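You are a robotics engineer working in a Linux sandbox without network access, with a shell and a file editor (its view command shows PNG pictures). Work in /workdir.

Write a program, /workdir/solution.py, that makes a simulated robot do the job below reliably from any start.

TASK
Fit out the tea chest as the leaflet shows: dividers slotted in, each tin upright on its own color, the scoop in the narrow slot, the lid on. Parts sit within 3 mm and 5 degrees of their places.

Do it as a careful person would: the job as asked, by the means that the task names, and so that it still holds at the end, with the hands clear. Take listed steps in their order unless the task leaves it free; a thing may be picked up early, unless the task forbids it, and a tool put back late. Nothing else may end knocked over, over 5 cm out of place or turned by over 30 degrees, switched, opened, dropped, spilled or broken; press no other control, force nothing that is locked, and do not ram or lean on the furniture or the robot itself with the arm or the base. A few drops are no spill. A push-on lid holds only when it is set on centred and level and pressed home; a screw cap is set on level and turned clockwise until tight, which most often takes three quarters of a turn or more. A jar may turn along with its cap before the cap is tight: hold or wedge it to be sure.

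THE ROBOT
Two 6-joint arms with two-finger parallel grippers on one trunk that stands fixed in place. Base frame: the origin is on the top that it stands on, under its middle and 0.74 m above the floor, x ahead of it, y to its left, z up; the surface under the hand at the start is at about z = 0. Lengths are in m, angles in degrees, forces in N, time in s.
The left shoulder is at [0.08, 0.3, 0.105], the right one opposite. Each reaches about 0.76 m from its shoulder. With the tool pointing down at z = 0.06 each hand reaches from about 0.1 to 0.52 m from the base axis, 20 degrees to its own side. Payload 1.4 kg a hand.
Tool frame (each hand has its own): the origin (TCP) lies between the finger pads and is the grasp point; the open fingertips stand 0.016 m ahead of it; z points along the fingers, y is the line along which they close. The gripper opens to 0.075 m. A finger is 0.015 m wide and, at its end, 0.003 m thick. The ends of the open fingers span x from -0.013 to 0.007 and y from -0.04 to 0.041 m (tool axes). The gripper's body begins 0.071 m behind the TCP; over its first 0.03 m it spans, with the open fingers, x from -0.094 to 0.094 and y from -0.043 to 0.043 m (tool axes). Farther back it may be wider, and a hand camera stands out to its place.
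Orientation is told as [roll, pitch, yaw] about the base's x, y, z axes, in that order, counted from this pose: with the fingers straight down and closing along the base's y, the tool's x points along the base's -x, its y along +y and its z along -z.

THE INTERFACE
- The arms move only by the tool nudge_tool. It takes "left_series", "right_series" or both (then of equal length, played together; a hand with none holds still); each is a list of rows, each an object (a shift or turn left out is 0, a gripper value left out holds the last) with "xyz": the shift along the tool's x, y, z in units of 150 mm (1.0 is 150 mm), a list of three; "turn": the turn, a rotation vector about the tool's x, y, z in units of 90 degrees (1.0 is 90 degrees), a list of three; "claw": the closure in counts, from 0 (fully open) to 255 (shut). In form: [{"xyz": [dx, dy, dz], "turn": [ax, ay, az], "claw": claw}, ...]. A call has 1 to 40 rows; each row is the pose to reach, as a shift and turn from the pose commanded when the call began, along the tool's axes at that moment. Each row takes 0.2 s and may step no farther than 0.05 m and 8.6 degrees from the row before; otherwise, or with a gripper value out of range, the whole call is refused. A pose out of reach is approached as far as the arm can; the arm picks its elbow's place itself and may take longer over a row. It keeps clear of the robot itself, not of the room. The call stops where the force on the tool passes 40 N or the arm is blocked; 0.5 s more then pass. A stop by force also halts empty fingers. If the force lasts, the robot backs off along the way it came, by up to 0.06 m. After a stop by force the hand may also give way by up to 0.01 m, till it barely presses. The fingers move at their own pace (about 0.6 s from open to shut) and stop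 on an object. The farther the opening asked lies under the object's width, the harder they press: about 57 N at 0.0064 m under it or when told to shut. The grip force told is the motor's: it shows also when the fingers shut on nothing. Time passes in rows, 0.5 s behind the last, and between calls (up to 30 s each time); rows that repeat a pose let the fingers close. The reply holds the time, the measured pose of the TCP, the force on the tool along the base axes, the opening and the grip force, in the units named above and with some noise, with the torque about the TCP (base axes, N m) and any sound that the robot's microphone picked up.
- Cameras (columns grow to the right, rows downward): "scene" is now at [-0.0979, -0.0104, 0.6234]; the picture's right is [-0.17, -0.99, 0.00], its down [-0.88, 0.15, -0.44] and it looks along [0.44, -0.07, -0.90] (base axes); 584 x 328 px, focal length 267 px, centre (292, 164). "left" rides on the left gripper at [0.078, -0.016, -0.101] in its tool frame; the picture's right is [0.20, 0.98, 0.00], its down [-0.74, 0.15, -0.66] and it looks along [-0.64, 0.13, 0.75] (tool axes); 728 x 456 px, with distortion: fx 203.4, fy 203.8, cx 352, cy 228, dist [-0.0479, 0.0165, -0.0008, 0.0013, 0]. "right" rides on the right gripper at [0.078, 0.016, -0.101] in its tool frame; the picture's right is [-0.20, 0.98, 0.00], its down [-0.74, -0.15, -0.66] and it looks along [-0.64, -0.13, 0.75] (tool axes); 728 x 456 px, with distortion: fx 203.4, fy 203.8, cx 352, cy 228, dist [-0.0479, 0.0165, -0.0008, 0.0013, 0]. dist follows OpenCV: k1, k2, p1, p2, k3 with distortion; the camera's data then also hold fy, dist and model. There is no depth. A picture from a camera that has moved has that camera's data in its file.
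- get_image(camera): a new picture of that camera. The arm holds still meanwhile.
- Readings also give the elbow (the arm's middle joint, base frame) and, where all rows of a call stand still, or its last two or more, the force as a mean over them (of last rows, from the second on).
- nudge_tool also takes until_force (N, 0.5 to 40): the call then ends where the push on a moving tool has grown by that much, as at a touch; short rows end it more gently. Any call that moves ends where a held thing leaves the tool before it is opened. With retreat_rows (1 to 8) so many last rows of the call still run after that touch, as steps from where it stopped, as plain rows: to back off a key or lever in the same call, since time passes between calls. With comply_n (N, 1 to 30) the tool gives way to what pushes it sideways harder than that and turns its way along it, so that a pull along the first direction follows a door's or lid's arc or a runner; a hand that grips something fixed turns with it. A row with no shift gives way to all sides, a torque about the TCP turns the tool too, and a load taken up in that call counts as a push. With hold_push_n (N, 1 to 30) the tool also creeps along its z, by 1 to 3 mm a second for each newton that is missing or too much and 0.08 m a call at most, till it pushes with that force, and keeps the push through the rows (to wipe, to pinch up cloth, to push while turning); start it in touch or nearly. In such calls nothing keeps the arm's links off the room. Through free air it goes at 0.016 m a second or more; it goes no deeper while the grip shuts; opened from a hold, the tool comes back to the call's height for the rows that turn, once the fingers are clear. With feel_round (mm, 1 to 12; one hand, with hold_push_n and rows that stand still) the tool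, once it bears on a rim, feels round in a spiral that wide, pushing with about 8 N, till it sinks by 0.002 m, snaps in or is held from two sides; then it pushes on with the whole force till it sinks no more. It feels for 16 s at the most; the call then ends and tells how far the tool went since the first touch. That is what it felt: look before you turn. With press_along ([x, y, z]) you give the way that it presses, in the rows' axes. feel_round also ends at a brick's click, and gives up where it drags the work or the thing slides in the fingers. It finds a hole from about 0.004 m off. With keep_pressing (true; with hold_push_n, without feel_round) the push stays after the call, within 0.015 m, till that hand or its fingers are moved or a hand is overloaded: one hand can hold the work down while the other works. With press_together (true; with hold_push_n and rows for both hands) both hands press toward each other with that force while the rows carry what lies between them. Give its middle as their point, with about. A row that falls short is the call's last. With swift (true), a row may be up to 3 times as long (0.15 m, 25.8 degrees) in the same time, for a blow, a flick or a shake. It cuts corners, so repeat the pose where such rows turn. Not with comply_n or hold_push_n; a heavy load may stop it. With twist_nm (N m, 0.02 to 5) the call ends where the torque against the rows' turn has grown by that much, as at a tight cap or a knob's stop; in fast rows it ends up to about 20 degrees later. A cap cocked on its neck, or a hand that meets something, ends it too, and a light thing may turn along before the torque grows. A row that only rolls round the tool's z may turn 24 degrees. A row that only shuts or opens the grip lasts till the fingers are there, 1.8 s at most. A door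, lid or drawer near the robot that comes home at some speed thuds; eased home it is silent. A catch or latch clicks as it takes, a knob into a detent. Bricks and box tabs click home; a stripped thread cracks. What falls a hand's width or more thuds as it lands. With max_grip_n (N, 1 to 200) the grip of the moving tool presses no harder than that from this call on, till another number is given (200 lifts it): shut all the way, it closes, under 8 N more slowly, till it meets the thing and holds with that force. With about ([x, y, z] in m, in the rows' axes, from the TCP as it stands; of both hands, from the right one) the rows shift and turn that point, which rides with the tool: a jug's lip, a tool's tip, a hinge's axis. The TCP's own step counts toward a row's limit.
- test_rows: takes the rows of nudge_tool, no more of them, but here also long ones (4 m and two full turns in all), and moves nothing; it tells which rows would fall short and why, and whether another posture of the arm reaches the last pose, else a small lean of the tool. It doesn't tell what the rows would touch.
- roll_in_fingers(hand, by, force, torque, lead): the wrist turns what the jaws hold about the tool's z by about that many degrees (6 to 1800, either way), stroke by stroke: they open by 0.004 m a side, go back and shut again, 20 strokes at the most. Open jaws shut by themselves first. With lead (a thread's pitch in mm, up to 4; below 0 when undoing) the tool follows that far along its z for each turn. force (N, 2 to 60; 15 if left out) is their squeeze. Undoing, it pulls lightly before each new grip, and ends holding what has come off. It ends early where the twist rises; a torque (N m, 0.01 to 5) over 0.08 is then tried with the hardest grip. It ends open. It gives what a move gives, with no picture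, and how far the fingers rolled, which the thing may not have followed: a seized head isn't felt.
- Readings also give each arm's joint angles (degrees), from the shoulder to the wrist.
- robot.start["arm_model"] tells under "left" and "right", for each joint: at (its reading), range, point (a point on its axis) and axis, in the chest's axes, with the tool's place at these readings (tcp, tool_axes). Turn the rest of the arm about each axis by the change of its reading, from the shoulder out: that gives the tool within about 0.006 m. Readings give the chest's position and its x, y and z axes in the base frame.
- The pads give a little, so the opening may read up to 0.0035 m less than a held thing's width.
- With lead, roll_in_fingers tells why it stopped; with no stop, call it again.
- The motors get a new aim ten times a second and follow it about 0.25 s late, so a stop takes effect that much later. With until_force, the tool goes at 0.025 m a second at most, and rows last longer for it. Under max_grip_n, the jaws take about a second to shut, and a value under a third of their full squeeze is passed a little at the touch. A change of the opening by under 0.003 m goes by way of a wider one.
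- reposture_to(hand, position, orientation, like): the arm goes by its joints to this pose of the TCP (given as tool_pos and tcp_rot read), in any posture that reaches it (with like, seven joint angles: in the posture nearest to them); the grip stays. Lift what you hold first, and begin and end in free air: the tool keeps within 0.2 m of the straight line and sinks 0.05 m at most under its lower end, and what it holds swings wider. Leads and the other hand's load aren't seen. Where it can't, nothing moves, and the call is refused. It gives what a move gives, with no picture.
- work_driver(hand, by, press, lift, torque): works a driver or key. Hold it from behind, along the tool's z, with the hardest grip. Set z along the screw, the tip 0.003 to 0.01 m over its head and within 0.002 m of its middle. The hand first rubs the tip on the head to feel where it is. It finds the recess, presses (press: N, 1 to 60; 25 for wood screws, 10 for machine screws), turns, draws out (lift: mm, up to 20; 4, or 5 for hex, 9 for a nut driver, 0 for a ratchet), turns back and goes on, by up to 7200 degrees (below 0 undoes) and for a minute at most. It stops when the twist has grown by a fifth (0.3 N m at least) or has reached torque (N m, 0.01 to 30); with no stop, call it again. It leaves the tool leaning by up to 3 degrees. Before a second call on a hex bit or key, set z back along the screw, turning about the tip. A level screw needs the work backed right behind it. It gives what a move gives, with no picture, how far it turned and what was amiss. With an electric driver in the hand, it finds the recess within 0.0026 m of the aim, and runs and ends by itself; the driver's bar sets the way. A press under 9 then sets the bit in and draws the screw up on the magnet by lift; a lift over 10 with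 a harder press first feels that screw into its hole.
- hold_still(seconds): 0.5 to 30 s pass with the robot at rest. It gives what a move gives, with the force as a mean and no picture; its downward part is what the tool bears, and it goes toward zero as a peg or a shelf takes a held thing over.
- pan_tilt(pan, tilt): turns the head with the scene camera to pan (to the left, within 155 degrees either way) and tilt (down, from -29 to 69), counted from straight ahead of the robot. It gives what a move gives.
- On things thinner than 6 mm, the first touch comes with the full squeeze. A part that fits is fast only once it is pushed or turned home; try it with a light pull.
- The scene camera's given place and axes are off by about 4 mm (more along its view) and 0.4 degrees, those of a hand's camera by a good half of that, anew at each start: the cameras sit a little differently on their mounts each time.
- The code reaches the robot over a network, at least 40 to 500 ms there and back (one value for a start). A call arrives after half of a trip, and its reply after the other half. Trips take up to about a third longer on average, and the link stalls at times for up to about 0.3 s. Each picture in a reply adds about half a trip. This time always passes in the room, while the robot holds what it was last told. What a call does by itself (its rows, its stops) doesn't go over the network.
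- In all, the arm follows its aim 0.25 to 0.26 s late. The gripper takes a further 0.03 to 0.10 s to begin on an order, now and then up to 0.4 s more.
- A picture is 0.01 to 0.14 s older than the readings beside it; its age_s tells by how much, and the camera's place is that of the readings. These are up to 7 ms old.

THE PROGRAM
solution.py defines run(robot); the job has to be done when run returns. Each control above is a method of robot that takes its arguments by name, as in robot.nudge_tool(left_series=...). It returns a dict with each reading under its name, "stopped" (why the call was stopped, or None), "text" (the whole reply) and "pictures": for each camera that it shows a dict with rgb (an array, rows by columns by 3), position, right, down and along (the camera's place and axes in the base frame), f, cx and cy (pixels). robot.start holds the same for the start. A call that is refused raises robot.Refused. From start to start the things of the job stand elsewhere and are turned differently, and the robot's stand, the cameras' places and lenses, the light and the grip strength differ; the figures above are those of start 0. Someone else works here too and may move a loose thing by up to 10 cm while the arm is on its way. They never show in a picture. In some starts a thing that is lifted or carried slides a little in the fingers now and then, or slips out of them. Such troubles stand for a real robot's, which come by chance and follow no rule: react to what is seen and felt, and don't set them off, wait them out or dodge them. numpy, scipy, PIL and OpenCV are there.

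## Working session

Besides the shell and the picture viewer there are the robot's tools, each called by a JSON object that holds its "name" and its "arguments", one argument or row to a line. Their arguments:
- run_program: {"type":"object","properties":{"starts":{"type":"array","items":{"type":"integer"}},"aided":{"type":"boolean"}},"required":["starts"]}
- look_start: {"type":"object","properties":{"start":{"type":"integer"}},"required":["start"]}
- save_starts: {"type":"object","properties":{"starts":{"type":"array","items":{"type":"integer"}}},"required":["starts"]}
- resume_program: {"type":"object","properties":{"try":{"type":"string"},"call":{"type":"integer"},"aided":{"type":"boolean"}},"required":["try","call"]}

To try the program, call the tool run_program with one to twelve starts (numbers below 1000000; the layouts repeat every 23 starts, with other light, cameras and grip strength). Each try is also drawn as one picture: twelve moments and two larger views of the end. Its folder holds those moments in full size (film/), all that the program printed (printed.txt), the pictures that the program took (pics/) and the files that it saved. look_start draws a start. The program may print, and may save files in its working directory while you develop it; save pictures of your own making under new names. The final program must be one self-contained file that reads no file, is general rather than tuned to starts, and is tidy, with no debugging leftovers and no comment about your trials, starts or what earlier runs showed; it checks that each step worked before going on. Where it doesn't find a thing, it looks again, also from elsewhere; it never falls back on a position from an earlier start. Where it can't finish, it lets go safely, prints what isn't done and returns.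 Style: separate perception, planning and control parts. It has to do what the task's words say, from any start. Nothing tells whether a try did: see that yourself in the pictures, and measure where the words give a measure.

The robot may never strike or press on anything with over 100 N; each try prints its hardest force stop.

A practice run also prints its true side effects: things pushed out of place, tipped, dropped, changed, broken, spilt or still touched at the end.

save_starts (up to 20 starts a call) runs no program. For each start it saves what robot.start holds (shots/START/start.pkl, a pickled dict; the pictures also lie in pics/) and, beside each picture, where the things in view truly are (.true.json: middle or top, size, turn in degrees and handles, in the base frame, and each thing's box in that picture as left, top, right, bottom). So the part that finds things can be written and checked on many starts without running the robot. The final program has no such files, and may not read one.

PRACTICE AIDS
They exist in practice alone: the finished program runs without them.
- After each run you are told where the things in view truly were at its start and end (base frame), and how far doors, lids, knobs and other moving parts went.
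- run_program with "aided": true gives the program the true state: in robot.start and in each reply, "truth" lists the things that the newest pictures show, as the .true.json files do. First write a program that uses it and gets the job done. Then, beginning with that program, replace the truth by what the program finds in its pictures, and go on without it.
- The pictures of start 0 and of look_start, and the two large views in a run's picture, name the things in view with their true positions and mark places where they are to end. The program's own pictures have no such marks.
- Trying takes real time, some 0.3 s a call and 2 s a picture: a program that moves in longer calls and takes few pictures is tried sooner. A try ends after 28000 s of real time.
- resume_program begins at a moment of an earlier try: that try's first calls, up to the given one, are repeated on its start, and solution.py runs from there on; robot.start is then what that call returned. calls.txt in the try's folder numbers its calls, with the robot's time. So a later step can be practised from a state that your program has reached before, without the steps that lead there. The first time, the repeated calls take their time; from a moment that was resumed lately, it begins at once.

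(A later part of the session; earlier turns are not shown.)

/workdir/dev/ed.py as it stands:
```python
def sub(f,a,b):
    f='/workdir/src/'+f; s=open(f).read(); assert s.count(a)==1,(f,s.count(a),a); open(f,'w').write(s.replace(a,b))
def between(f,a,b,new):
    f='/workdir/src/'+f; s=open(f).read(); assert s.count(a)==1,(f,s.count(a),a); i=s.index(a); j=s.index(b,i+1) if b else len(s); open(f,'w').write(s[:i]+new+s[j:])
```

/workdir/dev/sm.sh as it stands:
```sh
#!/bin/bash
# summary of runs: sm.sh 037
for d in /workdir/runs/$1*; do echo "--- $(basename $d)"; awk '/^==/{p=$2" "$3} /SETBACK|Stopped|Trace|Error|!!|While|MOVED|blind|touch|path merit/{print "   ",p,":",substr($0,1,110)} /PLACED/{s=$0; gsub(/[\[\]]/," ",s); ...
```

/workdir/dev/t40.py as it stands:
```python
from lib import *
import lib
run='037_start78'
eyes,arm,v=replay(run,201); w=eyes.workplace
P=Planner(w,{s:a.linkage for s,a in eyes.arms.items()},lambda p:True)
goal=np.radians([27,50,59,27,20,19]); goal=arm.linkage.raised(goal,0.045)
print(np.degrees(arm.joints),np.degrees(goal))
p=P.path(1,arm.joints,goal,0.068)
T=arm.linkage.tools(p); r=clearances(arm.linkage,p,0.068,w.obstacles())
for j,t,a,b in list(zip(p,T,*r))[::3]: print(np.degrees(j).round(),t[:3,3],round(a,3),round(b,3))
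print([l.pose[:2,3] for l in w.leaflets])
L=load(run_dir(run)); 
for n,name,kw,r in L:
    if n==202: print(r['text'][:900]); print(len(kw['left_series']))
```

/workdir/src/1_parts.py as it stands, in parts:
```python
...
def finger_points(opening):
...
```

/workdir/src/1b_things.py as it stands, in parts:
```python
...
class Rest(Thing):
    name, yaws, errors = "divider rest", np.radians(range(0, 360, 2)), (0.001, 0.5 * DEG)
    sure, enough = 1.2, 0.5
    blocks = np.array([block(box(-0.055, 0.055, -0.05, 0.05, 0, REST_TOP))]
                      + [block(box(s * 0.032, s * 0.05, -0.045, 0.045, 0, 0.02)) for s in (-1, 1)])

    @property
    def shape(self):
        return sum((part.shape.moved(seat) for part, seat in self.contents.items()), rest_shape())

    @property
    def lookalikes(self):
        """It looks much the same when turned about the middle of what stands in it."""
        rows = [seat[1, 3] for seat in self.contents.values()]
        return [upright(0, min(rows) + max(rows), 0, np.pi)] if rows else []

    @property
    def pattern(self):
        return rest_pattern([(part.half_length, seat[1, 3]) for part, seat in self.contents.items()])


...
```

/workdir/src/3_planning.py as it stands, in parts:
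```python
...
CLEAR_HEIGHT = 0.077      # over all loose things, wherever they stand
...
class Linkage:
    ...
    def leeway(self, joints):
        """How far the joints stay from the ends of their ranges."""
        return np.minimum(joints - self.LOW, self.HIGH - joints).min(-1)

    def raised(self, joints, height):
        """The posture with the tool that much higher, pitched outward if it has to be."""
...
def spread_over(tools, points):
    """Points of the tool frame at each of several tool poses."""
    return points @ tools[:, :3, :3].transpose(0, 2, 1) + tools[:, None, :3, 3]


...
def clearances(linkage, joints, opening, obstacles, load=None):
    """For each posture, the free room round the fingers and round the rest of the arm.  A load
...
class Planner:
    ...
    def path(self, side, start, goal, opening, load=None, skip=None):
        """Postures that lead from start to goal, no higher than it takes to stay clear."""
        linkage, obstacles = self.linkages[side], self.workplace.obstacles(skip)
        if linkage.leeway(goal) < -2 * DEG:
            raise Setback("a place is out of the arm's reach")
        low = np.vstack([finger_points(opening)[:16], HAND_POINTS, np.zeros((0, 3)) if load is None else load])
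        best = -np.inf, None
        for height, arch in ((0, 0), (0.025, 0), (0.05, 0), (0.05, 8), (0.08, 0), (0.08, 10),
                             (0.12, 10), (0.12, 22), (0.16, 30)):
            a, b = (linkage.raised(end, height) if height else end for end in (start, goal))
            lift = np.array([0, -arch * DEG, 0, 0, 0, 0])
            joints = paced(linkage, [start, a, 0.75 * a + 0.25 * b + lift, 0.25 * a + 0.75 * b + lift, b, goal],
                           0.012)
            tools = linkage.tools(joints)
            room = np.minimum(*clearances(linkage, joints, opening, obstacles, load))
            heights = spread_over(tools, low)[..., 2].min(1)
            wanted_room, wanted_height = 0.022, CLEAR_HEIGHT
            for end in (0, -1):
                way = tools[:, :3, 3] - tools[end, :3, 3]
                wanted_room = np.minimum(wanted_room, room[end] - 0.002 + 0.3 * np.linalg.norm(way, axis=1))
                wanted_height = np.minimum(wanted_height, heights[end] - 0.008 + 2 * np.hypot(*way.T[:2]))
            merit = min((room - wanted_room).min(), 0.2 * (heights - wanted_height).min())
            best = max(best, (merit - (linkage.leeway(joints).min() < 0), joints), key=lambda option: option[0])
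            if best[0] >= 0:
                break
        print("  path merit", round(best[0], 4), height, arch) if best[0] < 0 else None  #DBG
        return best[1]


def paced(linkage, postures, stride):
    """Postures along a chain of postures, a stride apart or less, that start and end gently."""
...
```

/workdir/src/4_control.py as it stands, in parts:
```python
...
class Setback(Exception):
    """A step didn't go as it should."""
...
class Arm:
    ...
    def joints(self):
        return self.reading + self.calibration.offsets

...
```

```bash
cd /workdir/dev; cp -r ../src /tmp/src_bak8; cat > e1.py <<'EOF'
from ed import *
sub('3_planning.py','''            best = max(best, (merit - (linkage.leeway(joints).min() < 0), joints), key=lambda option: option[0])
            if best[0] >= 0:
                break
        print("  path merit", round(best[0], 4), height, arch) if best[0] < 0 else None  #DBG
''','''            merit -= linkage.leeway(joints).min() < 0 or joints[:, 1].min() < min(-35 * DEG, start[1], goal[1])
            best = max(best, (min(merit, 0) - 0.01 * height - 0.0001 * arch, joints), key=lambda option: option[0])
            tried.append(round(merit * 1000))  #DBG
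            if merit >= 0:
                break
        print("  path merit", round(best[0], 4), tried, np.degrees(start).round(), np.degrees(goal).round()) if merit < 0 else None  #DBG
''')
sub('3_planning.py','''        best = -np.inf, None
''','''        best = -np.inf, None
        tried = []  #DBG
''')
sub('1b_things.py','sure, enough = 1.2, 0.5','sure, enough = 1.2, 0.45')
EOF
python3 e1.py; python3 t40.py | head -20
```

```text
[-20.932 -20.31  122.677  77.146  -0.096 -46.271] [27.    49.964 48.83  37.206 20.    19.   ]
  path merit -0.037 [-37, -37, -37, -37, -37, -37, -1031, -1016, -998] [-21. -20. 123.  77.  -0. -46.] [27. 50. 49. 37. 20. 19.]
[-21. -20. 123.  77.  -0. -46.] [0.188 0.224 0.117] 0.034 0.065
[-18. -16. 118.  75.   1. -42.] [0.217 0.221 0.123] 0.037 0.065
[-15. -11. 113.  72.   2. -38.] [0.252 0.22  0.129] 0.041 0.065
[-12.  -7. 108.  69.   4. -34.] [0.287 0.224 0.134] 0.045 0.065
[ -9.  -2. 104.  67.   5. -29.] [0.322 0.231 0.137] 0.046 0.065
[ -6.   2.  99.  64.   6. -25.] [0.356 0.241 0.139] 0.053 0.065
[ -3.   7.  94.  62.   8. -21.] [0.389 0.255 0.14 ] 0.065 0.055
[  0.  11.  90.  59.   9. -17.] [0.42  0.271 0.139] 0.037 0.035
[  3.  15.  85.  57.  10. -13.] [0.45  0.29  0.138] 0.013 0.013
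[  6.  19.  81.  55.  11. -10.] [0.478 0.312 0.136] -0.011 -0.006
[ 9. 23. 77. 52. 12. -6.] [0.504 0.336 0.133] -0.015 -0.013
[12. 27. 73. 50. 14. -2.] [0.528 0.362 0.129] -0.015 -0.013
[14. 31. 68. 48. 15.  2.] [0.55  0.39  0.125] -0.015 -0.014
[17. 35. 64. 46. 16.  5.] [0.569 0.42  0.12 ] -0.015 -0.015
[20. 39. 60. 43. 17.  9.] [0.586 0.451 0.115] -0.015 -0.013
[22. 43. 56. 41. 18. 12.] [0.6   0.483 0.109] -0.015 -0.01
[25. 47. 52. 39. 19. 16.] [0.611 0.516 0.103] 0.007 0.019
[27. 50. 49. 37. 20. 19.] [0.618 0.544 0.097] 0.021 0.043
```

```bash
cd /workdir/dev; cat > e1.py <<'EOF'
from ed import *
between('3_planning.py','    def path(self, side, start, goal','def paced(','''    def detours(self, linkage, start, goal):
        """Chains of postures from start to goal, each with its cost: ever higher and more arched,
        with the swing keeping pace with the other joints, leading them or trailing them."""
        for height, arch in ((0, 0), (0.025, 0), (0.05, 0), (0.05, 8), (0.08, 0), (0.08, 10),
                             (0.12, 10), (0.12, 22), (0.16, 30)):
            a, b = (linkage.raised(end, height) if height else end for end in (start, goal))
            for swings in ((0.25, 0.75), (0.9, 1.0), (0.0, 0.1))[:3 if height > 0.03 else 1]:
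                between = a + np.column_stack([swings, np.outer([0.25, 0.75], np.ones(5))]) * (b - a)
                between[:, 1] -= arch * DEG
                yield 0.01 * height + 0.0001 * arch, [start, a, *between, b, goal]

    def path(self, side, start, goal, opening, load=None, skip=None):
        """Postures that lead from start to goal, no higher than it takes to stay clear."""
        linkage, obstacles = self.linkages[side], self.workplace.obstacles(skip)
        if linkage.leeway(goal) < -2 * DEG:
            raise Setback("a place is out of the arm's reach")
        low = np.vstack([finger_points(opening)[:16], HAND_POINTS, np.zeros((0, 3)) if load is None else load])
        options = []
        tried = []  #DBG
        for cost, chain in self.detours(linkage, start, goal):
            joints = paced(linkage, chain, 0.012)
            tools = linkage.tools(joints)
            room = np.minimum(*clearances(linkage, joints, opening, obstacles, load))
            heights = spread_over(tools, low)[..., 2].min(1)
            wanted_room, wanted_height = 0.022, CLEAR_HEIGHT
            for end in (0, -1):
                way = tools[:, :3, 3] - tools[end, :3, 3]
                wanted_room = np.minimum(wanted_room, room[end] - 0.002 + 0.3 * np.linalg.norm(way, axis=1))
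                wanted_height = np.minimum(wanted_height, heights[end] - 0.008 + 2 * np.hypot(*way.T[:2]))
            lack = max(0, (wanted_room - room).max(), 0.2 * (wanted_height - heights).max())
            lack += linkage.leeway(joints).min() < 0 or joints[:, 1].min() < min(-35 * DEG, start[1], goal[1])
            options.append((lack + cost, joints))
            tried.append(round(lack * 1000))  #DBG
            if not lack:
                break
        print("  path merit", tried, np.degrees(start).round(), np.degrees(goal).round()) if lack else None  #DBG
        return min(options, key=lambda option: option[0])[1]


''')
EOF
python3 e1.py; time python3 t40.py | head -24
```

```text
[-20.932 -20.31  122.677  77.146  -0.096 -46.271] [27.    49.964 48.83  37.206 20.    19.   ]
  path merit [37, 37, 37, 27, 37, 37, 18, 37, 37, 22, 37, 37, 11, 37, 1031, 1005, 1037, 1016, 1001, 1036, 1000, 1000, 1011] [-21. -20. 123.  77.  -0. -46.] [27. 50. 49. 37. 20. 19.]
[-21. -20. 123.  77.  -0. -46.] [0.188 0.224 0.117] 0.034 0.065
[-21. -26. 119.  79.  -0. -46.] [0.193 0.222 0.146] 0.058 0.065
[-21. -33. 114.  81.  -0. -46.] [0.191 0.222 0.182] 0.082 0.065
[-16. -34. 110.  80.   1. -44.] [0.206 0.233 0.206] 0.1 0.065
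[ -7. -32. 107.  78.   2. -41.] [0.231 0.252 0.221] 0.1 0.065
[  1. -30. 103.  77.   2. -38.] [0.253 0.276 0.236] 0.1 0.065
[  9. -28. 100.  75.   3. -35.] [0.27  0.304 0.25 ] 0.1 0.065
[ 16. -26.  97.  73.   4. -32.] [0.283 0.335 0.264] 0.1 0.065
[ 22. -24.  93.  72.   5. -29.] [0.295 0.365 0.278] 0.1 0.065
[ 23. -18.  88.  69.   7. -24.] [0.325 0.38  0.289] 0.1 0.065
[ 24. -12.  83.  66.   8. -20.] [0.356 0.397 0.298] 0.1 0.065
[ 24.  -6.  77.  63.  10. -15.] [0.386 0.414 0.304] 0.1 0.065
[ 25.   0.  72.  61.  11. -10.] [0.417 0.432 0.308] 0.1 0.065
[26.  6. 67. 58. 12. -6.] [0.447 0.451 0.309] 0.077 0.065
[26. 12. 61. 55. 14. -1.] [0.477 0.471 0.308] 0.053 0.065
[27. 18. 56. 53. 15.  4.] [0.506 0.49  0.301] 0.025 0.065
[27. 24. 53. 51. 16.  7.] [0.532 0.503 0.28 ] 0.013 0.065
[27. 30. 49. 49. 17. 10.] [0.557 0.515 0.257] 0.012 0.041
[27. 36. 46. 47. 18. 13.] [0.579 0.526 0.232] 0.013 0.028
[27. 42. 42. 46. 19. 16.] [0.6   0.536 0.204] 0.023 0.034
[27. 47. 39. 44. 20. 19.] [0.618 0.544 0.175] 0.028 0.04
[27. 48. 44. 41. 20. 19.] [0.62  0.545 0.139] 0.031 0.042
real	0m1.110s
user	0m1.219s
sys	0m0.081s
```

{"name": "run_program", "arguments": {
  "starts": [84,85,86,87,88,89,90,91,76,78,81,70],
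  "aided": true
}}

```text
start 84: the program ran to its end; ended at 827 s after 360 calls; force stops 0; side effects: none; picture: runs/038_start84/film.png
truly, at the start (base frame, m): tea chest middle [0.245, -0.281, 0.023], turned -9.0 degrees; long divider middle [0.223, -0.568, 0.027], turned -116.0 degrees; short divider middle [0.191, -0.552, 0.027], turned -116.0 degrees; short divider middle [0.158, -0.536, 0.027], turned -116.0 degrees; red tea tin middle [0.568, 0.038, 0.03], turned 155.0 degrees; green tea tin middle [0.469, 0.09, 0.03], turned -117.0 degrees; blue tea tin middle [0.372, -0.127, 0.03], turned 138.0 degrees; yellow tea tin middle [0.447, -0.204, 0.03], turned -172.0 degrees; purple tea tin middle [0.088, -0.077, 0.03], turned 127.0 degrees; black tea tin middle [0.235, -0.059, 0.03], turned 83.0 degrees; tea scoop middle [0.37, -0.003, 0.009], turned 170.0 degrees; tea chest lid middle [0.413, -0.56, 0.032], turned -88.0 degrees; large tier middle [0.42, 0.22, 0.017], turned -90.0 degrees; medium tier middle [0.44, 0.385, 0.017], turned -90.0 degrees; crown middle [0.275, 0.315, 0.011], turned -90.0 degrees; small tier middle [0.255, 0.21, 0.017], turned -90.0 degrees
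truly, at the end (base frame, m): tea chest middle [0.246, -0.279, 0.023], turned -9.0 degrees; long divider middle [0.25, -0.257, 0.027], turned -9.0 degrees; short divider middle [0.221, -0.253, 0.027], turned 81.0 degrees; short divider middle [0.278, -0.261, 0.027], turned 81.0 degrees; red tea tin middle [0.199, -0.22, 0.038], turned 131.0 degrees; green tea tin middle [0.254, -0.228, 0.038], turned -156.0 degrees; blue tea tin middle [0.311, -0.238, 0.038], turned -156.0 degrees; yellow tea tin middle [0.189, -0.278, 0.038], turned -1.0 degrees; purple tea tin middle [0.246, -0.285, 0.038], turned 43.0 degrees; black tea tin middle [0.301, -0.294, 0.038], turned -31.0 degrees; tea scoop middle [0.237, -0.336, 0.017], turned -9.0 degrees; tea chest lid middle [0.246, -0.279, 0.07], turned -9.0 degrees

start 85: the program ran to its end; ended at 432 s after 218 calls; force stops 0; side effects: none; picture: runs/038_start85/film.png
truly, at the start (base frame, m): tea chest middle [0.353, 0.109, 0.023], turned 10.0 degrees; long divider middle [0.277, -0.175, 0.027], turned -90.0 degrees; short divider middle [0.241, -0.175, 0.027], turned -90.0 degrees; short divider middle [0.205, -0.174, 0.027], turned -90.0 degrees; red tea tin middle [0.161, 0.308, 0.03], turned -136.0 degrees; green tea tin middle [0.5, 0.485, 0.03], turned 81.0 degrees; blue tea tin middle [0.247, -0.043, 0.03], turned 175.0 degrees; yellow tea tin middle [0.381, 0.473, 0.03], turned 109.0 degrees; purple tea tin middle [0.256, 0.354, 0.03], turned 104.0 degrees; black tea tin middle [0.456, 0.365, 0.03], turned -43.0 degrees; tea scoop middle [0.36, 0.314, 0.009], turned 85.0 degrees; tea chest lid middle [0.41, -0.14, 0.032], turned 83.0 degrees; candelabra arm middle [0.349, -0.516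, 0.051], turned 0.0 degrees; divider rest middle [0.241, -0.175, 0.01], turned -90.0 degrees; candelabra arm middle [0.349, -0.563, 0.051], turned 0.0 degrees; leaflet middle [0.619, 0.12, 0.133], turned -90.0 degrees
truly, at the end (base frame, m): tea chest middle [0.354, 0.109, 0.023], turned 10.0 degrees; long divider middle [0.351, 0.131, 0.027], turned 10.0 degrees; short divider middle [0.322, 0.127, 0.027], turned -80.0 degrees; short divider middle [0.379, 0.136, 0.027], turned -80.0 degrees; red tea tin middle [0.161, 0.308, 0.03], turned -136.0 degrees; green tea tin middle [0.345, 0.16, 0.038], turned 30.0 degrees; blue tea tin middle [0.401, 0.168, 0.038], turned -70.0 degrees; yellow tea tin middle [0.381, 0.473, 0.03], turned 109.0 degrees; purple tea tin middle [0.256, 0.354, 0.03], turned 104.0 degrees; black tea tin middle [0.456, 0.365, 0.03], turned -43.0 degrees; tea scoop middle [0.36, 0.314, 0.009], turned 85.0 degrees; tea chest lid middle [0.41, -0.14, 0.032], turned 83.0 degrees

start 86: the program ran to its end; ended at 766 s after 356 calls; force stops 0; side effects: none; picture: runs/038_start86/film.png
truly, at the start (base frame, m): tea chest middle [0.22, 0.006, 0.023], turned 176.0 degrees; long divider middle [0.224, -0.204, 0.027], turned -78.0 degrees; short divider middle [0.189, -0.212, 0.027], turned -78.0 degrees; short divider middle [0.153, -0.22, 0.027], turned -78.0 degrees; red tea tin middle [0.398, 0.057, 0.03], turned 27.0 degrees; green tea tin middle [0.492, 0.366, 0.03], turned -91.0 degrees; blue tea tin middle [0.261, 0.239, 0.03], turned -102.0 degrees; yellow tea tin middle [0.412, -0.103, 0.03], turned 78.0 degrees; purple tea tin middle [0.516, 0.293, 0.03], turned -103.0 degrees; black tea tin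 middle [0.424, 0.164, 0.03], turned -73.0 degrees; tea scoop middle [0.385, 0.27, 0.009], turned 28.0 degrees; tea chest lid middle [0.413, -0.247, 0.032], turned -86.0 degrees; large tier middle [0.42, 0.52, 0.017], turned -90.0 degrees; divider rest middle [0.189, -0.212, 0.01], turned -78.0 degrees; small tier middle [0.255, 0.51, 0.017], turned -90.0 degrees; candelabra arm middle [0.349, -0.616, 0.051], turned 0.0 degrees
truly, at the end (base frame, m): tea chest middle [0.22, 0.005, 0.023], turned 177.0 degrees; long divider middle [0.219, -0.017, 0.027], turned 177.0 degrees; short divider middle [0.247, -0.019, 0.027], turned -94.0 degrees; short divider middle [0.19, -0.016, 0.027], turned -93.0 degrees; red tea tin middle [0.275, -0.049, 0.038], turned 12.0 degrees; green tea tin middle [0.218, -0.046, 0.038], turned -150.0 degrees; blue tea tin middle [0.16, -0.041, 0.038], turned -135.0 degrees; yellow tea tin middle [0.277, 0.008, 0.038], turned 59.0 degrees; purple tea tin middle [0.221, 0.01, 0.038], turned -76.0 degrees; black tea tin middle [0.163, 0.016, 0.038], turned -120.0 degrees; tea scoop middle [0.225, 0.062, 0.017], turned 178.0 degrees; tea chest lid middle [0.221, 0.005, 0.07], turned -3.0 degrees

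start 87: the program ran to its end; ended at 941 s after 355 calls; force stops 15, the hardest at 54 N; side effects: none; picture: runs/038_start87/film.png
truly, at the start (base frame, m): tea chest middle [0.36, 0.035, 0.023], turned -103.0 degrees; long divider middle [0.205, -0.154, 0.027], turned -93.0 degrees; short divider middle [0.169, -0.152, 0.027], turned -93.0 degrees; short divider middle [0.133, -0.15, 0.027], turned -93.0 degrees; red tea tin middle [0.369, 0.255, 0.03], turned 52.0 degrees; green tea tin middle [0.538, 0.311, 0.03], turned 2.0 degrees; blue tea tin middle [0.158, -0.041, 0.03], turned 3.0 degrees; yellow tea tin middle [0.324, 0.38, 0.03], turned -47.0 degrees; purple tea tin middle [0.134, 0.133, 0.03], turned -6.0 degrees; black tea tin middle [0.447, 0.268, 0.03], turned -176.0 degrees; tea scoop middle [0.24, 0.224, 0.009], turned -176.0 degrees; tea chest lid middle [0.404, -0.221, 0.032], turned -86.0 degrees; large tier middle [0.42, 0.52, 0.017], turned -90.0 degrees; small tier middle [0.255, 0.51, 0.017], turned -90.0 degrees; divider rest middle [0.169, -0.152, 0.01], turned -93.0 degrees; candelabra arm middle [0.349, -0.616, 0.051], turned 0.0 degrees
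truly, at the end (base frame, m): tea chest middle [0.381, 0.026, 0.023], turned -108.0 degrees; long divider middle [0.402, 0.019, 0.027], turned -108.0 degrees; short divider middle [0.121, 0.063, 0.019], turned -59.0 degrees; short divider middle [0.135, -0.15, 0.027], turned -93.0 degrees; red tea tin middle [0.369, 0.255, 0.03], turned 52.0 degrees; green tea tin middle [0.538, 0.311, 0.03], turned 2.0 degrees; blue tea tin middle [0.158, -0.041, 0.03], turned 3.0 degrees; yellow tea tin middle [0.324, 0.38, 0.03], turned -47.0 degrees; purple tea tin middle [0.134, 0.133, 0.03], turned -6.0 degrees; black tea tin middle [0.447, 0.268, 0.03], turned -176.0 degrees; tea scoop middle [0.24, 0.224, 0.009], turned -176.0 degrees; tea chest lid middle [0.404, -0.221, 0.032], turned -86.0 degrees

start 88: the program ran to its end; ended at 951 s after 402 calls; force stops 0; side effects: none; picture: runs/038_start88/film.png
truly, at the start (base frame, m): tea chest middle [0.269, -0.192, 0.023], turned -174.0 degrees; long divider middle [0.199, -0.416, 0.027], turned -56.0 degrees; short divider middle [0.169, -0.436, 0.027], turned -56.0 degrees; short divider middle [0.139, -0.457, 0.027], turned -56.0 degrees; red tea tin middle [0.397, 0.042, 0.03], turned -27.0 degrees; green tea tin middle [0.308, -0.018, 0.03], turned -63.0 degrees; blue tea tin middle [0.318, 0.177, 0.03], turned -10.0 degrees; yellow tea tin middle [0.611, 0.105, 0.03], turned 162.0 degrees; purple tea tin middle [0.15, -0.022, 0.03], turned 178.0 degrees; black tea tin middle [0.405, 0.207, 0.03], turned -175.0 degrees; tea scoop middle [0.455, -0.23, 0.009], turned -76.0 degrees; tea chest lid middle [0.405, -0.469, 0.032], turned -90.0 degrees; large tier middle [0.42, 0.32,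 0.017], turned -90.0 degrees; small tier middle [0.255, 0.31, 0.017], turned -90.0 degrees; crown middle [0.275, 0.415, 0.011], turned -90.0 degrees; medium tier middle [0.44, 0.485, 0.017], turned -90.0 degrees
truly, at the end (base frame, m): tea chest middle [0.268, -0.19, 0.023], turned -174.0 degrees; long divider middle [0.27, -0.212, 0.027], turned 6.0 degrees; short divider middle [0.299, -0.209, 0.027], turned 96.0 degrees; short divider middle [0.242, -0.215, 0.027], turned 96.0 degrees; red tea tin middle [0.33, -0.236, 0.038], turned -22.0 degrees; green tea tin middle [0.271, -0.24, 0.038], turned -57.0 degrees; blue tea tin middle [0.218, -0.246, 0.038], turned -139.0 degrees; yellow tea tin middle [0.323, -0.178, 0.038], turned 121.0 degrees; purple tea tin middle [0.269, -0.183, 0.038], turned 153.0 degrees; black tea tin middle [0.212, -0.189, 0.038], turned 162.0 degrees; tea scoop middle [0.261, -0.132, 0.017], turned -174.0 degrees; tea chest lid middle [0.269, -0.189, 0.07], turned 6.0 degrees

start 89: the program ran to its end; ended at 595 s after 294 calls; force stops 0; side effects: none; picture: runs/038_start89/film.png
truly, at the start (base frame, m): tea chest middle [0.229, -0.32, 0.023], turned -4.0 degrees; long divider middle [0.217, -0.542, 0.027], turned -113.0 degrees; short divider middle [0.184, -0.527, 0.027], turned -113.0 degrees; short divider middle [0.151, -0.513, 0.027], turned -113.0 degrees; red tea tin middle [0.169, -0.139, 0.03], turned -11.0 degrees; green tea tin middle [0.571, 0.0, 0.03], turned -114.0 degrees; blue tea tin middle [0.303, -0.094, 0.03], turned 63.0 degrees; yellow tea tin middle [0.389, -0.007, 0.03], turned -93.0 degrees; purple tea tin middle [0.075, -0.148, 0.03], turned 147.0 degrees;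 black tea tin middle [0.386, -0.361, 0.03], turned -6.0 degrees; tea scoop middle [0.232, 0.084, 0.009], turned -19.0 degrees; tea chest lid middle [0.435, -0.631, 0.032], turned -79.0 degrees; large tier middle [0.42, 0.22, 0.017], turned -90.0 degrees; medium tier middle [0.44, 0.385, 0.017], turned -90.0 degrees; crown middle [0.275, 0.315, 0.011], turned -90.0 degrees; small tier middle [0.255, 0.21, 0.017], turned -90.0 degrees
truly, at the end (base frame, m): tea chest middle [0.229, -0.318, 0.023], turned -3.0 degrees; long divider middle [0.231, -0.296, 0.027], turned -3.0 degrees; short divider middle [0.202, -0.295, 0.027], turned 87.0 degrees; short divider middle [0.259, -0.298, 0.027], turned 87.0 degrees; red tea tin middle [0.176, -0.265, 0.038], turned 0.0 degrees; green tea tin middle [0.235, -0.267, 0.038], turned 137.0 degrees; blue tea tin middle [0.289, -0.27, 0.038], turned -31.0 degrees; yellow tea tin middle [0.172, -0.322, 0.038], turned -97.0 degrees; purple tea tin middle [0.227, -0.324, 0.038], turned 5.0 degrees; black tea tin middle [0.286, -0.327, 0.038], turned -25.0 degrees; tea scoop middle [0.226, -0.376, 0.017], turned -3.0 degrees; tea chest lid middle [0.228, -0.319, 0.07], turned -3.0 degrees

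start 90: the program ran to its end; ended at 1164 s after 476 calls; force stops 0; side effects: none; picture: runs/038_start90/film.png
truly, at the start (base frame, m): tea chest middle [0.223, 0.115, 0.023], turned -144.0 degrees; long divider middle [0.289, -0.158, 0.027], turned -86.0 degrees; short divider middle [0.253, -0.161, 0.027], turned -86.0 degrees; short divider middle [0.217, -0.164, 0.027], turned -86.0 degrees; red tea tin middle [0.333, 0.489, 0.03], turned -109.0 degrees; green tea tin middle [0.359, 0.327, 0.03], turned -158.0 degrees; blue tea tin middle [0.223, 0.338, 0.03], turned 135.0 degrees; yellow tea tin middle [0.463, 0.316, 0.03], turned -127.0 degrees; purple tea tin middle [0.418, 0.417, 0.03], turned -91.0 degrees; black tea tin middle [0.433, 0.08, 0.03], turned 172.0 degrees; tea chest lid middle [0.467, -0.223, 0.032], turned -14.0 degrees; candelabra arm middle [0.349, -0.516, 0.051], turned 0.0 degrees; divider rest middle [0.253, -0.161, 0.01], turned -86.0 degrees; leaflet middle [0.619, 0.12, 0.133], turned -90.0 degrees; candelabra arm middle [0.349, -0.563, 0.051], turned 0.0 degrees; candelabra arm middle [0.349, -0.61, 0.051], turned 0.0 degrees
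truly, at the end (base frame, m): tea chest middle [0.219, 0.12, 0.023], turned -142.0 degrees; long divider middle [0.232, 0.103, 0.027], turned -142.0 degrees; short divider middle [0.254, 0.12, 0.027], turned 128.0 degrees; short divider middle [0.209, 0.085, 0.027], turned -52.0 degrees; red tea tin middle [0.295, 0.116, 0.038], turned -146.0 degrees; green tea tin middle [0.249, 0.081, 0.038], turned -167.0 degrees; blue tea tin middle [0.205, 0.044, 0.038], turned 67.0 degrees; yellow tea tin middle [0.259, 0.161, 0.038], turned -44.0 degrees; purple tea tin middle [0.214, 0.125, 0.038], turned -53.0 degrees; black tea tin middle [0.168, 0.09, 0.038], turned 180.0 degrees; tea scoop middle [0.184, 0.165, 0.017], turned -142.0 degrees; tea chest lid middle [0.219, 0.121, 0.07], turned 38.0 degrees

start 91: the program ran to its end; ended at 544 s after 265 calls; force stops 0; side effects: none; picture: runs/038_start91/film.png
truly, at the start (base frame, m): tea chest middle [0.35, -0.281, 0.023], turned 7.0 degrees; long divider middle [0.165, -0.489, 0.027], turned -66.0 degrees; short divider middle [0.132, -0.503, 0.027], turned -66.0 degrees; short divider middle [0.099, -0.518, 0.027], turned -66.0 degrees; red tea tin middle [0.16, -0.289, 0.03], turned 76.0 degrees; green tea tin middle [0.513, -0.005, 0.03], turned -128.0 degrees; blue tea tin middle [0.419, -0.023, 0.03], turned 84.0 degrees; yellow tea tin middle [0.23, -0.096, 0.03], turned 1.0 degrees; purple tea tin middle [0.132, -0.133, 0.03], turned -23.0 degrees; black tea tin middle [0.406, -0.129, 0.03], turned 147.0 degrees; tea scoop middle [0.253, 0.039, 0.009], turned 2.0 degrees; tea chest lid middle [0.416, -0.528, 0.032], turned -90.0 degrees; large tier middle [0.42, 0.22,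 0.017], turned -90.0 degrees; medium tier middle [0.44, 0.385, 0.017], turned -90.0 degrees; crown middle [0.275, 0.315, 0.011], turned -90.0 degrees; small tier middle [0.255, 0.21, 0.017], turned -90.0 degrees
truly, at the end (base frame, m): tea chest middle [0.35, -0.279, 0.023], turned 8.0 degrees; long divider middle [0.347, -0.257, 0.027], turned 8.0 degrees; short divider middle [0.319, -0.261, 0.027], turned 98.0 degrees; short divider middle [0.375, -0.253, 0.027], turned 98.0 degrees; red tea tin middle [0.16, -0.289, 0.03], turned 76.0 degrees; green tea tin middle [0.343, -0.228, 0.038], turned -180.0 degrees; blue tea tin middle [0.398, -0.22, 0.038], turned 4.0 degrees; yellow tea tin middle [0.23, -0.096, 0.03], turned 1.0 degrees; purple tea tin middle [0.132, -0.133, 0.03], turned -23.0 degrees; black tea tin middle [0.406, -0.129, 0.03], turned 147.0 degrees; tea scoop middle [0.253, 0.039, 0.009], turned 2.0 degrees; tea chest lid middle [0.416, -0.528, 0.032], turned -90.0 degrees; divider rest middle [0.131, -0.504, 0.01], turned -66.0 degrees

start 76: the program ran to its end; ended at 572 s after 288 calls; force stops 0; side effects: none; picture: runs/038_start76/film.png
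truly, at the start (base frame, m): tea chest middle [0.271, 0.125, 0.023], turned -88.0 degrees; long divider middle [0.197, -0.093, 0.027], turned -100.0 degrees; short divider middle [0.162, -0.086, 0.027], turned -100.0 degrees; short divider middle [0.126, -0.08, 0.027], turned -100.0 degrees; red tea tin middle [0.436, 0.175, 0.03], turned -142.0 degrees; green tea tin middle [0.386, 0.415, 0.03], turned 73.0 degrees; blue tea tin middle [0.424, 0.033, 0.03], turned 11.0 degrees; yellow tea tin middle [0.394, 0.288, 0.03], turned -10.0 degrees; purple tea tin middle [0.46, 0.469, 0.03], turned -21.0 degrees; black tea tin middle [0.31, 0.362, 0.03], turned -111.0 degrees; tea scoop middle [0.23, 0.382, 0.009], turned 91.0 degrees; tea chest lid middle [0.401, -0.165, 0.032], turned -90.0 degrees; candelabra arm middle [0.349, -0.516, 0.051], turned 0.0 degrees; leaflet middle [0.619, 0.12, 0.133], turned -90.0 degrees; candelabra arm middle [0.349, -0.563, 0.051], turned 0.0 degrees; candelabra arm middle [0.349, -0.61, 0.051], turned 0.0 degrees
truly, at the end (base frame, m): tea chest middle [0.272, 0.125, 0.023], turned -88.0 degrees; long divider middle [0.293, 0.126, 0.027], turned -88.0 degrees; short divider middle [0.292, 0.154, 0.027], turned 2.0 degrees; short divider middle [0.294, 0.097, 0.027], turned 2.0 degrees; red tea tin middle [0.319, 0.184, 0.038], turned -155.0 degrees; green tea tin middle [0.324, 0.128, 0.038], turned 1.0 degrees; blue tea tin middle [0.324, 0.07, 0.038], turned -1.0 degrees; yellow tea tin middle [0.262, 0.182, 0.038], turned -97.0 degrees; purple tea tin middle [0.266, 0.124, 0.038], turned 117.0 degrees; black tea tin middle [0.268, 0.068, 0.038], turned 101.0 degrees; tea scoop middle [0.213, 0.122, 0.017], turned -88.0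 degrees; tea chest lid middle [0.271, 0.125, 0.07], turned -88.0 degrees

start 78: the program ran to its end; ended at 803 s after 365 calls; force stops 0; side effects: none; picture: runs/038_start78/film.png
truly, at the start (base frame, m): tea chest middle [0.254, 0.184, 0.023], turned 11.0 degrees; long divider middle [0.303, -0.063, 0.027], turned -118.0 degrees; short divider middle [0.271, -0.046, 0.027], turned -118.0 degrees; short divider middle [0.24, -0.028, 0.027], turned -118.0 degrees; red tea tin middle [0.185, 0.375, 0.03], turned -148.0 degrees; green tea tin middle [0.378, 0.426, 0.03], turned 89.0 degrees; blue tea tin middle [0.451, 0.54, 0.03], turned -3.0 degrees; yellow tea tin middle [0.271, 0.398, 0.03], turned -16.0 degrees; purple tea tin middle [0.221, 0.562, 0.03], turned 143.0 degrees; black tea tin middle [0.629, 0.542, 0.03], turned -104.0 degrees; tea scoop middle [0.103, 0.463, 0.009], turned -19.0 degrees; tea chest lid middle [0.463, -0.097, 0.032], turned -4.0 degrees; candelabra arm middle [0.349, -0.416, 0.051], turned 0.0 degrees; candelabra arm middle [0.349, -0.463, 0.051], turned 0.0 degrees; small tier middle [0.255, 0.71, 0.017], turned -90.0 degrees; candelabra arm middle [0.349, -0.51, 0.051], turned 0.0 degrees
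truly, at the end (base frame, m): tea chest middle [0.255, 0.185, 0.023], turned 11.0 degrees; long divider middle [0.25, 0.207, 0.027], turned 11.0 degrees; short divider middle [0.223, 0.201, 0.027], turned -78.0 degrees; short divider middle [0.278, 0.212, 0.027], turned -79.0 degrees; red tea tin middle [0.19, 0.223, 0.038], turned -108.0 degrees; green tea tin middle [0.245, 0.235, 0.038], turned -5.0 degrees; blue tea tin middle [0.3, 0.246, 0.038], turned -66.0 degrees; yellow tea tin middle [0.2, 0.167, 0.038], turned -169.0 degrees; purple tea tin middle [0.256, 0.177, 0.038], turned -41.0 degrees; black tea tin middle [0.312, 0.189, 0.038], turned -138.0 degrees; tea scoop middle [0.266, 0.126, 0.017], turned 11.0 degrees; tea chest lid middle [0.255, 0.185, 0.07], turned 11.0 degrees

start 81: the program ran to its end; ended at 695 s after 313 calls; force stops 0; side effects: none; picture: runs/038_start81/film.png
truly, at the start (base frame, m): tea chest middle [0.31, 0.151, 0.023], turned -7.0 degrees; long divider middle [0.195, -0.143, 0.027], turned -113.0 degrees; short divider middle [0.162, -0.129, 0.027], turned -113.0 degrees; short divider middle [0.129, -0.115, 0.027], turned -113.0 degrees; red tea tin middle [0.396, 0.389, 0.03], turned -22.0 degrees; green tea tin middle [0.568, 0.491, 0.03], turned -41.0 degrees; blue tea tin middle [0.153, 0.14, 0.03], turned -74.0 degrees; yellow tea tin middle [0.51, 0.391, 0.03], turned 15.0 degrees; purple tea tin middle [0.226, 0.488, 0.03], turned 116.0 degrees; black tea tin middle [0.462, 0.304, 0.03], turned -136.0 degrees; tea scoop middle [0.261, 0.387, 0.009], turned -158.0 degrees; tea chest lid middle [0.404, -0.076, 0.032], turned 1.0 degrees; candelabra arm middle [0.349, -0.516,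 0.051], turned 0.0 degrees; leaflet middle [0.619, 0.12, 0.133], turned -90.0 degrees; candelabra arm middle [0.349, -0.563, 0.051], turned 0.0 degrees; divider rest middle [0.162, -0.129, 0.01], turned -113.0 degrees
truly, at the end (base frame, m): tea chest middle [0.311, 0.151, 0.023], turned -7.0 degrees; tea chest lid middle [0.31, 0.15, 0.07], turned -7.0 degrees

start 70: the program ran to its end; ended at 1249 s after 517 calls; force stops 0; side effects: none; picture: runs/038_start70/film.png
truly, at the start (base frame, m): tea chest middle [0.378, 0.193, 0.023], turned -163.0 degrees; long divider middle [0.2, -0.03, 0.027], turned -83.0 degrees; short divider middle [0.164, -0.035, 0.027], turned -83.0 degrees; short divider middle [0.128, -0.039, 0.027], turned -83.0 degrees; red tea tin middle [0.193, 0.261, 0.03], turned -175.0 degrees; green tea tin middle [0.379, 0.578, 0.03], turned 77.0 degrees; blue tea tin middle [0.342, 0.44, 0.03], turned -100.0 degrees; yellow tea tin middle [0.599, 0.603, 0.03], turned -95.0 degrees; purple tea tin middle [0.218, 0.432, 0.03], turned -173.0 degrees; black tea tin middle [0.439, 0.371, 0.03], turned 112.0 degrees; tea scoop middle [0.134, 0.517, 0.009], turned 4.0 degrees; tea chest lid middle [0.491, -0.091, 0.032], turned -90.0 degrees; candelabra arm middle [0.349, -0.416, 0.051], turned 0.0 degrees; candelabra arm middle [0.349, -0.463, 0.051], turned 0.0 degrees; small tier middle [0.255, 0.71, 0.017], turned -90.0 degrees; candelabra arm middle [0.349, -0.51, 0.051], turned 0.0 degrees
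truly, at the end (base frame, m): tea chest middle [0.38, 0.194, 0.023], turned -161.0 degrees; tea chest lid middle [0.381, 0.195, 0.07], turned 19.0 degrees
```

```bash
cd /workdir; dev/sm.sh 038 22
```

```text
--- 038_start70
      1     long divider :      MOVED 1
      2     first short :   SETBACK the first short divider doesn't go in
      1     first short :      MOVED 1
      1    placed:  0.6 0.3 0.5 0.5 0.5 0.9 1.0 1.5 1.2 0.6 1.4 | relays 4 | real 1142
--- 038_start76
      1     first short :      MOVED 1
      2     scoop  :      MOVED 1
      1    placed:  1.1 0.1 0.3 0.7 0.9 0.4 1.2 1.9 1.1 0.7 1.1 | relays  | real 605
--- 038_start78
      1     black tin :   path merit [37, 37, 37, 36, 37, 37, 29, 37, 37, 33, 37, 37, 25, 37, 1034, 1019, 1037, 1026, 1017, 1036, 1012
      1    placed:  1.2 0.5 0.5 0.2 1.4 1.1 1.0 2.1 1.6 0.7 1.2 0.5 | relays 2 | real 848
--- 038_start81
      1     red tin :   !! 143 stopped in row 8 (left hand): the held thing left the tool; the commanded pose is now the measured on
      1     red tin :   SETBACK the left arm was stopped: stopped in row 8 (left hand): the held thing left the tool; the commanded 
      1     red tin :   !! 153 stopped in row 8 (left hand): the held thing left the tool; the commanded pose is now the measured on
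      1     red tin :   SETBACK the left arm was stopped: stopped in row 8 (left hand): the held thing left the tool; the commanded 
      1    placed:  0.5 0.5 0.4 1.0 1.9 0.6 0.5 0.2 0.4 1.8 0.6 | relays 4 | real 691
--- 038_start84
      1     first short :      MOVED 1
      1     second short :      MOVED 1.6
      1     yellow tin :   path merit [7, 1000, 1000, 1000, 1000, 1000, 1000, 1000, 1000, 1000, 1000, 1000, 1000, 1000, 1000, 1000, 100
      1     scoop  :      MOVED 1
      1     scoop  :      MOVED 1.6
      9     scoop  :      MOVED 1
      1     scoop  :   SETBACK the scoop doesn't go in
      1     scoop  :   !! 307 stopped in row 7 (right hand): the force on the tool changed by as much as was asked; the commanded p
      1     scoop  :    touch: stopped in row 7 (right hand): the force on the tool changed by as much as was asked; the commanded 
      1     scoop  :      MOVED 1
      1    placed:  0.8 0.7 0.4 0.7 0.9 1.6 0.3 0.5 1.8 1.2 0.8 | relays 5 | real 847
--- 038_start85
      1     long divider :      MOVED 1
      1     long divider :      MOVED 1.6
      1     second short :      MOVED 1.6
      1     red tin :   !! 160 left hand out of reach, approached as far as the arm can: row 5 (row 5: the arm would meet the robot'
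      1     red tin :   SETBACK the left arm was stopped: out of reach
      1     red tin :   path merit [36, 1026, 1023, 1022, 1023, 1023, 1023, 1023, 1009, 1009, 1009, 1009, 1009, 1009, 1000, 1000, 10
      1     red tin :   !! 164 left hand out of reach, approached as far as the arm can: row 11 (row 11: the arm would meet the robo
      1     red tin :   SETBACK the left arm was stopped: out of reach
      1     red tin :   path merit [12, 1003, 1002, 1003, 1003, 1005, 1006, 1006, 1000, 1000, 1000, 1001, 1001, 1002, 1000, 1000, 10
      1     red tin :   !! 166 left hand out of reach, approached as far as the arm can: row 11 (row 11: the arm would meet the robo
      1     red tin :   SETBACK the left arm was stopped: out of reach
      1     red tin :   !! 170 left hand out of reach, approached as far as the arm can: row 4 (row 4: the arm would meet the robot'
      1     red tin :   SETBACK the left arm was stopped: out of reach
      1     red tin :   !! 172 left hand out of reach, approached as far as the arm can: row 1 (row 1: the arm would meet the robot'
      1     red tin :   SETBACK the left arm was stopped: out of reach
      1     red tin :   !! 176 left hand out of reach, approached as far as the arm can: row 4 (row 4: the arm would meet the robot'
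      1     red tin :   SETBACK the left arm was stopped: out of reach
      1     red tin :   !! 178 left hand out of reach, approached as far as the arm can: row 1 (row 1: the arm would meet the robot'
      1     red tin :   SETBACK the left arm was stopped: out of reach
      1     red tin :   path merit [0, 1001, 1000, 1000, 1000, 1000, 1000, 1000, 1000, 1000, 1000, 1000, 1000, 1000, 1000, 1000, 100
      1     red tin :   !! 182 left hand out of reach, approached as far as the arm can: row 4 (row 4: the arm would meet the robot'
      1     red tin :   SETBACK the left arm was stopped: out of reach
--- 038_start86
      1     red tin :   SETBACK the chest isn't where it was
      1    placed:  0.5 0.4 0.3 0.9 0.9 1.6 1.4 2.1 2.6 0.7 0.4 1.0 0.5 | relays 2 | real 828
--- 038_start87
      2     long divider :      MOVED 1
      1     long divider :   SETBACK the long divider doesn't go in
      1     long divider :   !! 76 stopped in row 7 (right hand): the force on the tool changed by as much as was asked; the commanded po
      1     long divider :    touch: stopped in row 7 (right hand): the force on the tool changed by as much as was asked; the commanded 
      1     long divider :      MOVED 1
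      1     first short :   SETBACK the first short divider doesn't go in
      1     first short :      MOVED 1
      1     first short :   !! 246 stopped in row 3 (left hand): the force on the tool passed its limit at 47 N (the readings are from a
      1     first short :   SETBACK the left arm was stopped: stopped in row 3 (left hand): the force on the tool passed its limit at 47
      1     first short :      MOVED 1
      1     first short :   !! 252 stopped in row 5 (left hand): the force on the tool passed its limit at 53 N (the readings are from a
      1     first short :   SETBACK the left arm was stopped: stopped in row 5 (left hand): the force on the tool passed its limit at 53
      2     first short :      MOVED 1
      1     first short :   !! 274 stopped in row 4 (left hand): the force on the tool passed its limit at 54 N (the readings are from a
      1     first short :   SETBACK the left arm was stopped: stopped in row 4 (left hand): the force on the tool passed its limit at 54
      1     first short :      MOVED 1
      1     first short :      MOVED 1.6
      1     first short :   !! 280 stopped in row 6 (left hand): the force on the tool passed its limit at 53 N (the readings are from a
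      1     first short :   SETBACK the left arm was stopped: stopped in row 6 (left hand): the force on the tool passed its limit at 53
      1     first short :   !! 286 stopped in row 5 (left hand): the force on the tool passed its limit at 51 N (the readings are from a
      1     first short :   SETBACK the left arm was stopped: stopped in row 5 (left hand): the force on the tool passed its limit at 51
      1     first short :      MOVED 1
--- 038_start88
      1     long divider :      MOVED 1
      1     second short :      MOVED 1
      1     black tin :   SETBACK the black tin isn't where it was
      1     yellow tin :   path merit [5, 6, 6, 6, 6, 6, 6, 6, 7, 7, 7, 6, 6, 6, 6, 6, 6, 6, 6, 6, 7, 7, 7] [-22.  24.  54.  72.   0.  
      1     yellow tin :   !! 270 heard: thud
      1     yellow tin :   !! 270 stopped in row 15 (left hand): the held thing left the tool; the commanded pose is now the measured o
      1     yellow tin :   SETBACK the left arm was stopped: stopped in row 15 (left hand): the held thing left the tool; the commanded
      1    placed:  1.3 0.5 0.6 1.5 1.5 1.5 1.2 2.2 1.7 2.1 2.1 0.4 0.7 0.9 | relays 6 | real 934
--- 038_start89
      1     red tin :   path merit [5, 1000, 1000, 1000, 1000, 1000, 1000, 1000, 1000, 1000, 1000, 1000, 1000, 1000, 1000, 1000, 100
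      1     yellow tin :   path merit [3, 1000, 1000, 1000, 1000, 1000, 1000, 1000, 1000, 1000, 1000, 1000, 1000, 1000, 1000, 1000, 100
      1    placed:  0.8 0.7 0.4 1.0 0.9 1.0 0.9 0.8 0.4 0.3 1.6 | relays 2 | real 619
--- 038_start90
      1     long divider :      MOVED 1
      1     long divider :      MOVED 1.6
      2     long divider :      MOVED 1
      1     long divider :   SETBACK the long divider doesn't go in
      1     first short :      MOVED 1
      1     first short :      MOVED 1.6
      2     second short :      MOVED 1
      1     second short :   SETBACK the second short divider doesn't go in
      3     second short :      MOVED 1
      1    placed:  0.5 0.3 0.2 1.5 0.7 1.1 1.5 0.2 1.4 1.5 0.9 | relays  | real 1066
--- 038_start91
      1     first short :      MOVED 1
      1     first short :      MOVED 1.6
      1     blue tin :      MOVED 1.6
      1     red tin :   !! 186 right hand out of reach, approached as far as the arm can: row 3 (row 3: the arm would meet the robot
      1     red tin :   SETBACK the right arm was stopped: out of reach
      1     red tin :   !! 188 right hand out of reach, approached as far as the arm can: row 3 (row 3: the arm would meet the robot
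      1     red tin :   SETBACK the right arm was stopped: out of reach
      1     red tin :   !! 192 right hand out of reach, approached as far as the arm can: row 3 (row 3: the arm would meet the robot
      1     red tin :   SETBACK the right arm was stopped: out of reach
      1     red tin :   !! 194 right hand out of reach, approached as far as the arm can: row 1 (row 1: the arm would meet the robot
      1     red tin :   SETBACK the right arm was stopped: out of reach
      1     red tin :   path merit [0, 1001, 1000, 1000, 1000, 1000, 1000, 1000, 1000, 1000, 1000, 1000, 1000, 1000, 1000, 1000, 100
      1     red tin :   !! 202 right hand out of reach, approached as far as the arm can: row 2 (row 2: the arm would meet the robot
      1     red tin :   SETBACK the right arm was stopped: out of reach
      1     red tin :   !! 204 right hand out of reach, approached as far as the arm can: row 2 (row 2: the arm would meet the robot
      1     red tin :   SETBACK the right arm was stopped: out of reach
      1     red tin :   !! 206 right hand out of reach, approached as far as the arm can: row 1 (row 1: the arm would meet the robot
      1     red tin :   SETBACK the right arm was stopped: out of reach
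      1     red tin :   path merit [1, 1001, 1000, 1000, 1000, 1000, 1000, 1000, 1000, 1000, 1000, 1000, 1000, 1000, 1000, 1000, 100
      1     red tin :   !! 214 right hand out of reach, approached as far as the arm can: row 2 (row 2: the arm would meet the robot
      1     red tin :   SETBACK the right arm was stopped: out of reach
      1     red tin :   path merit [0, 1001, 1000, 1000, 1000, 1000, 1000, 1000, 1000, 1000, 1000, 1000, 1000, 1000, 1000, 1000, 100
```

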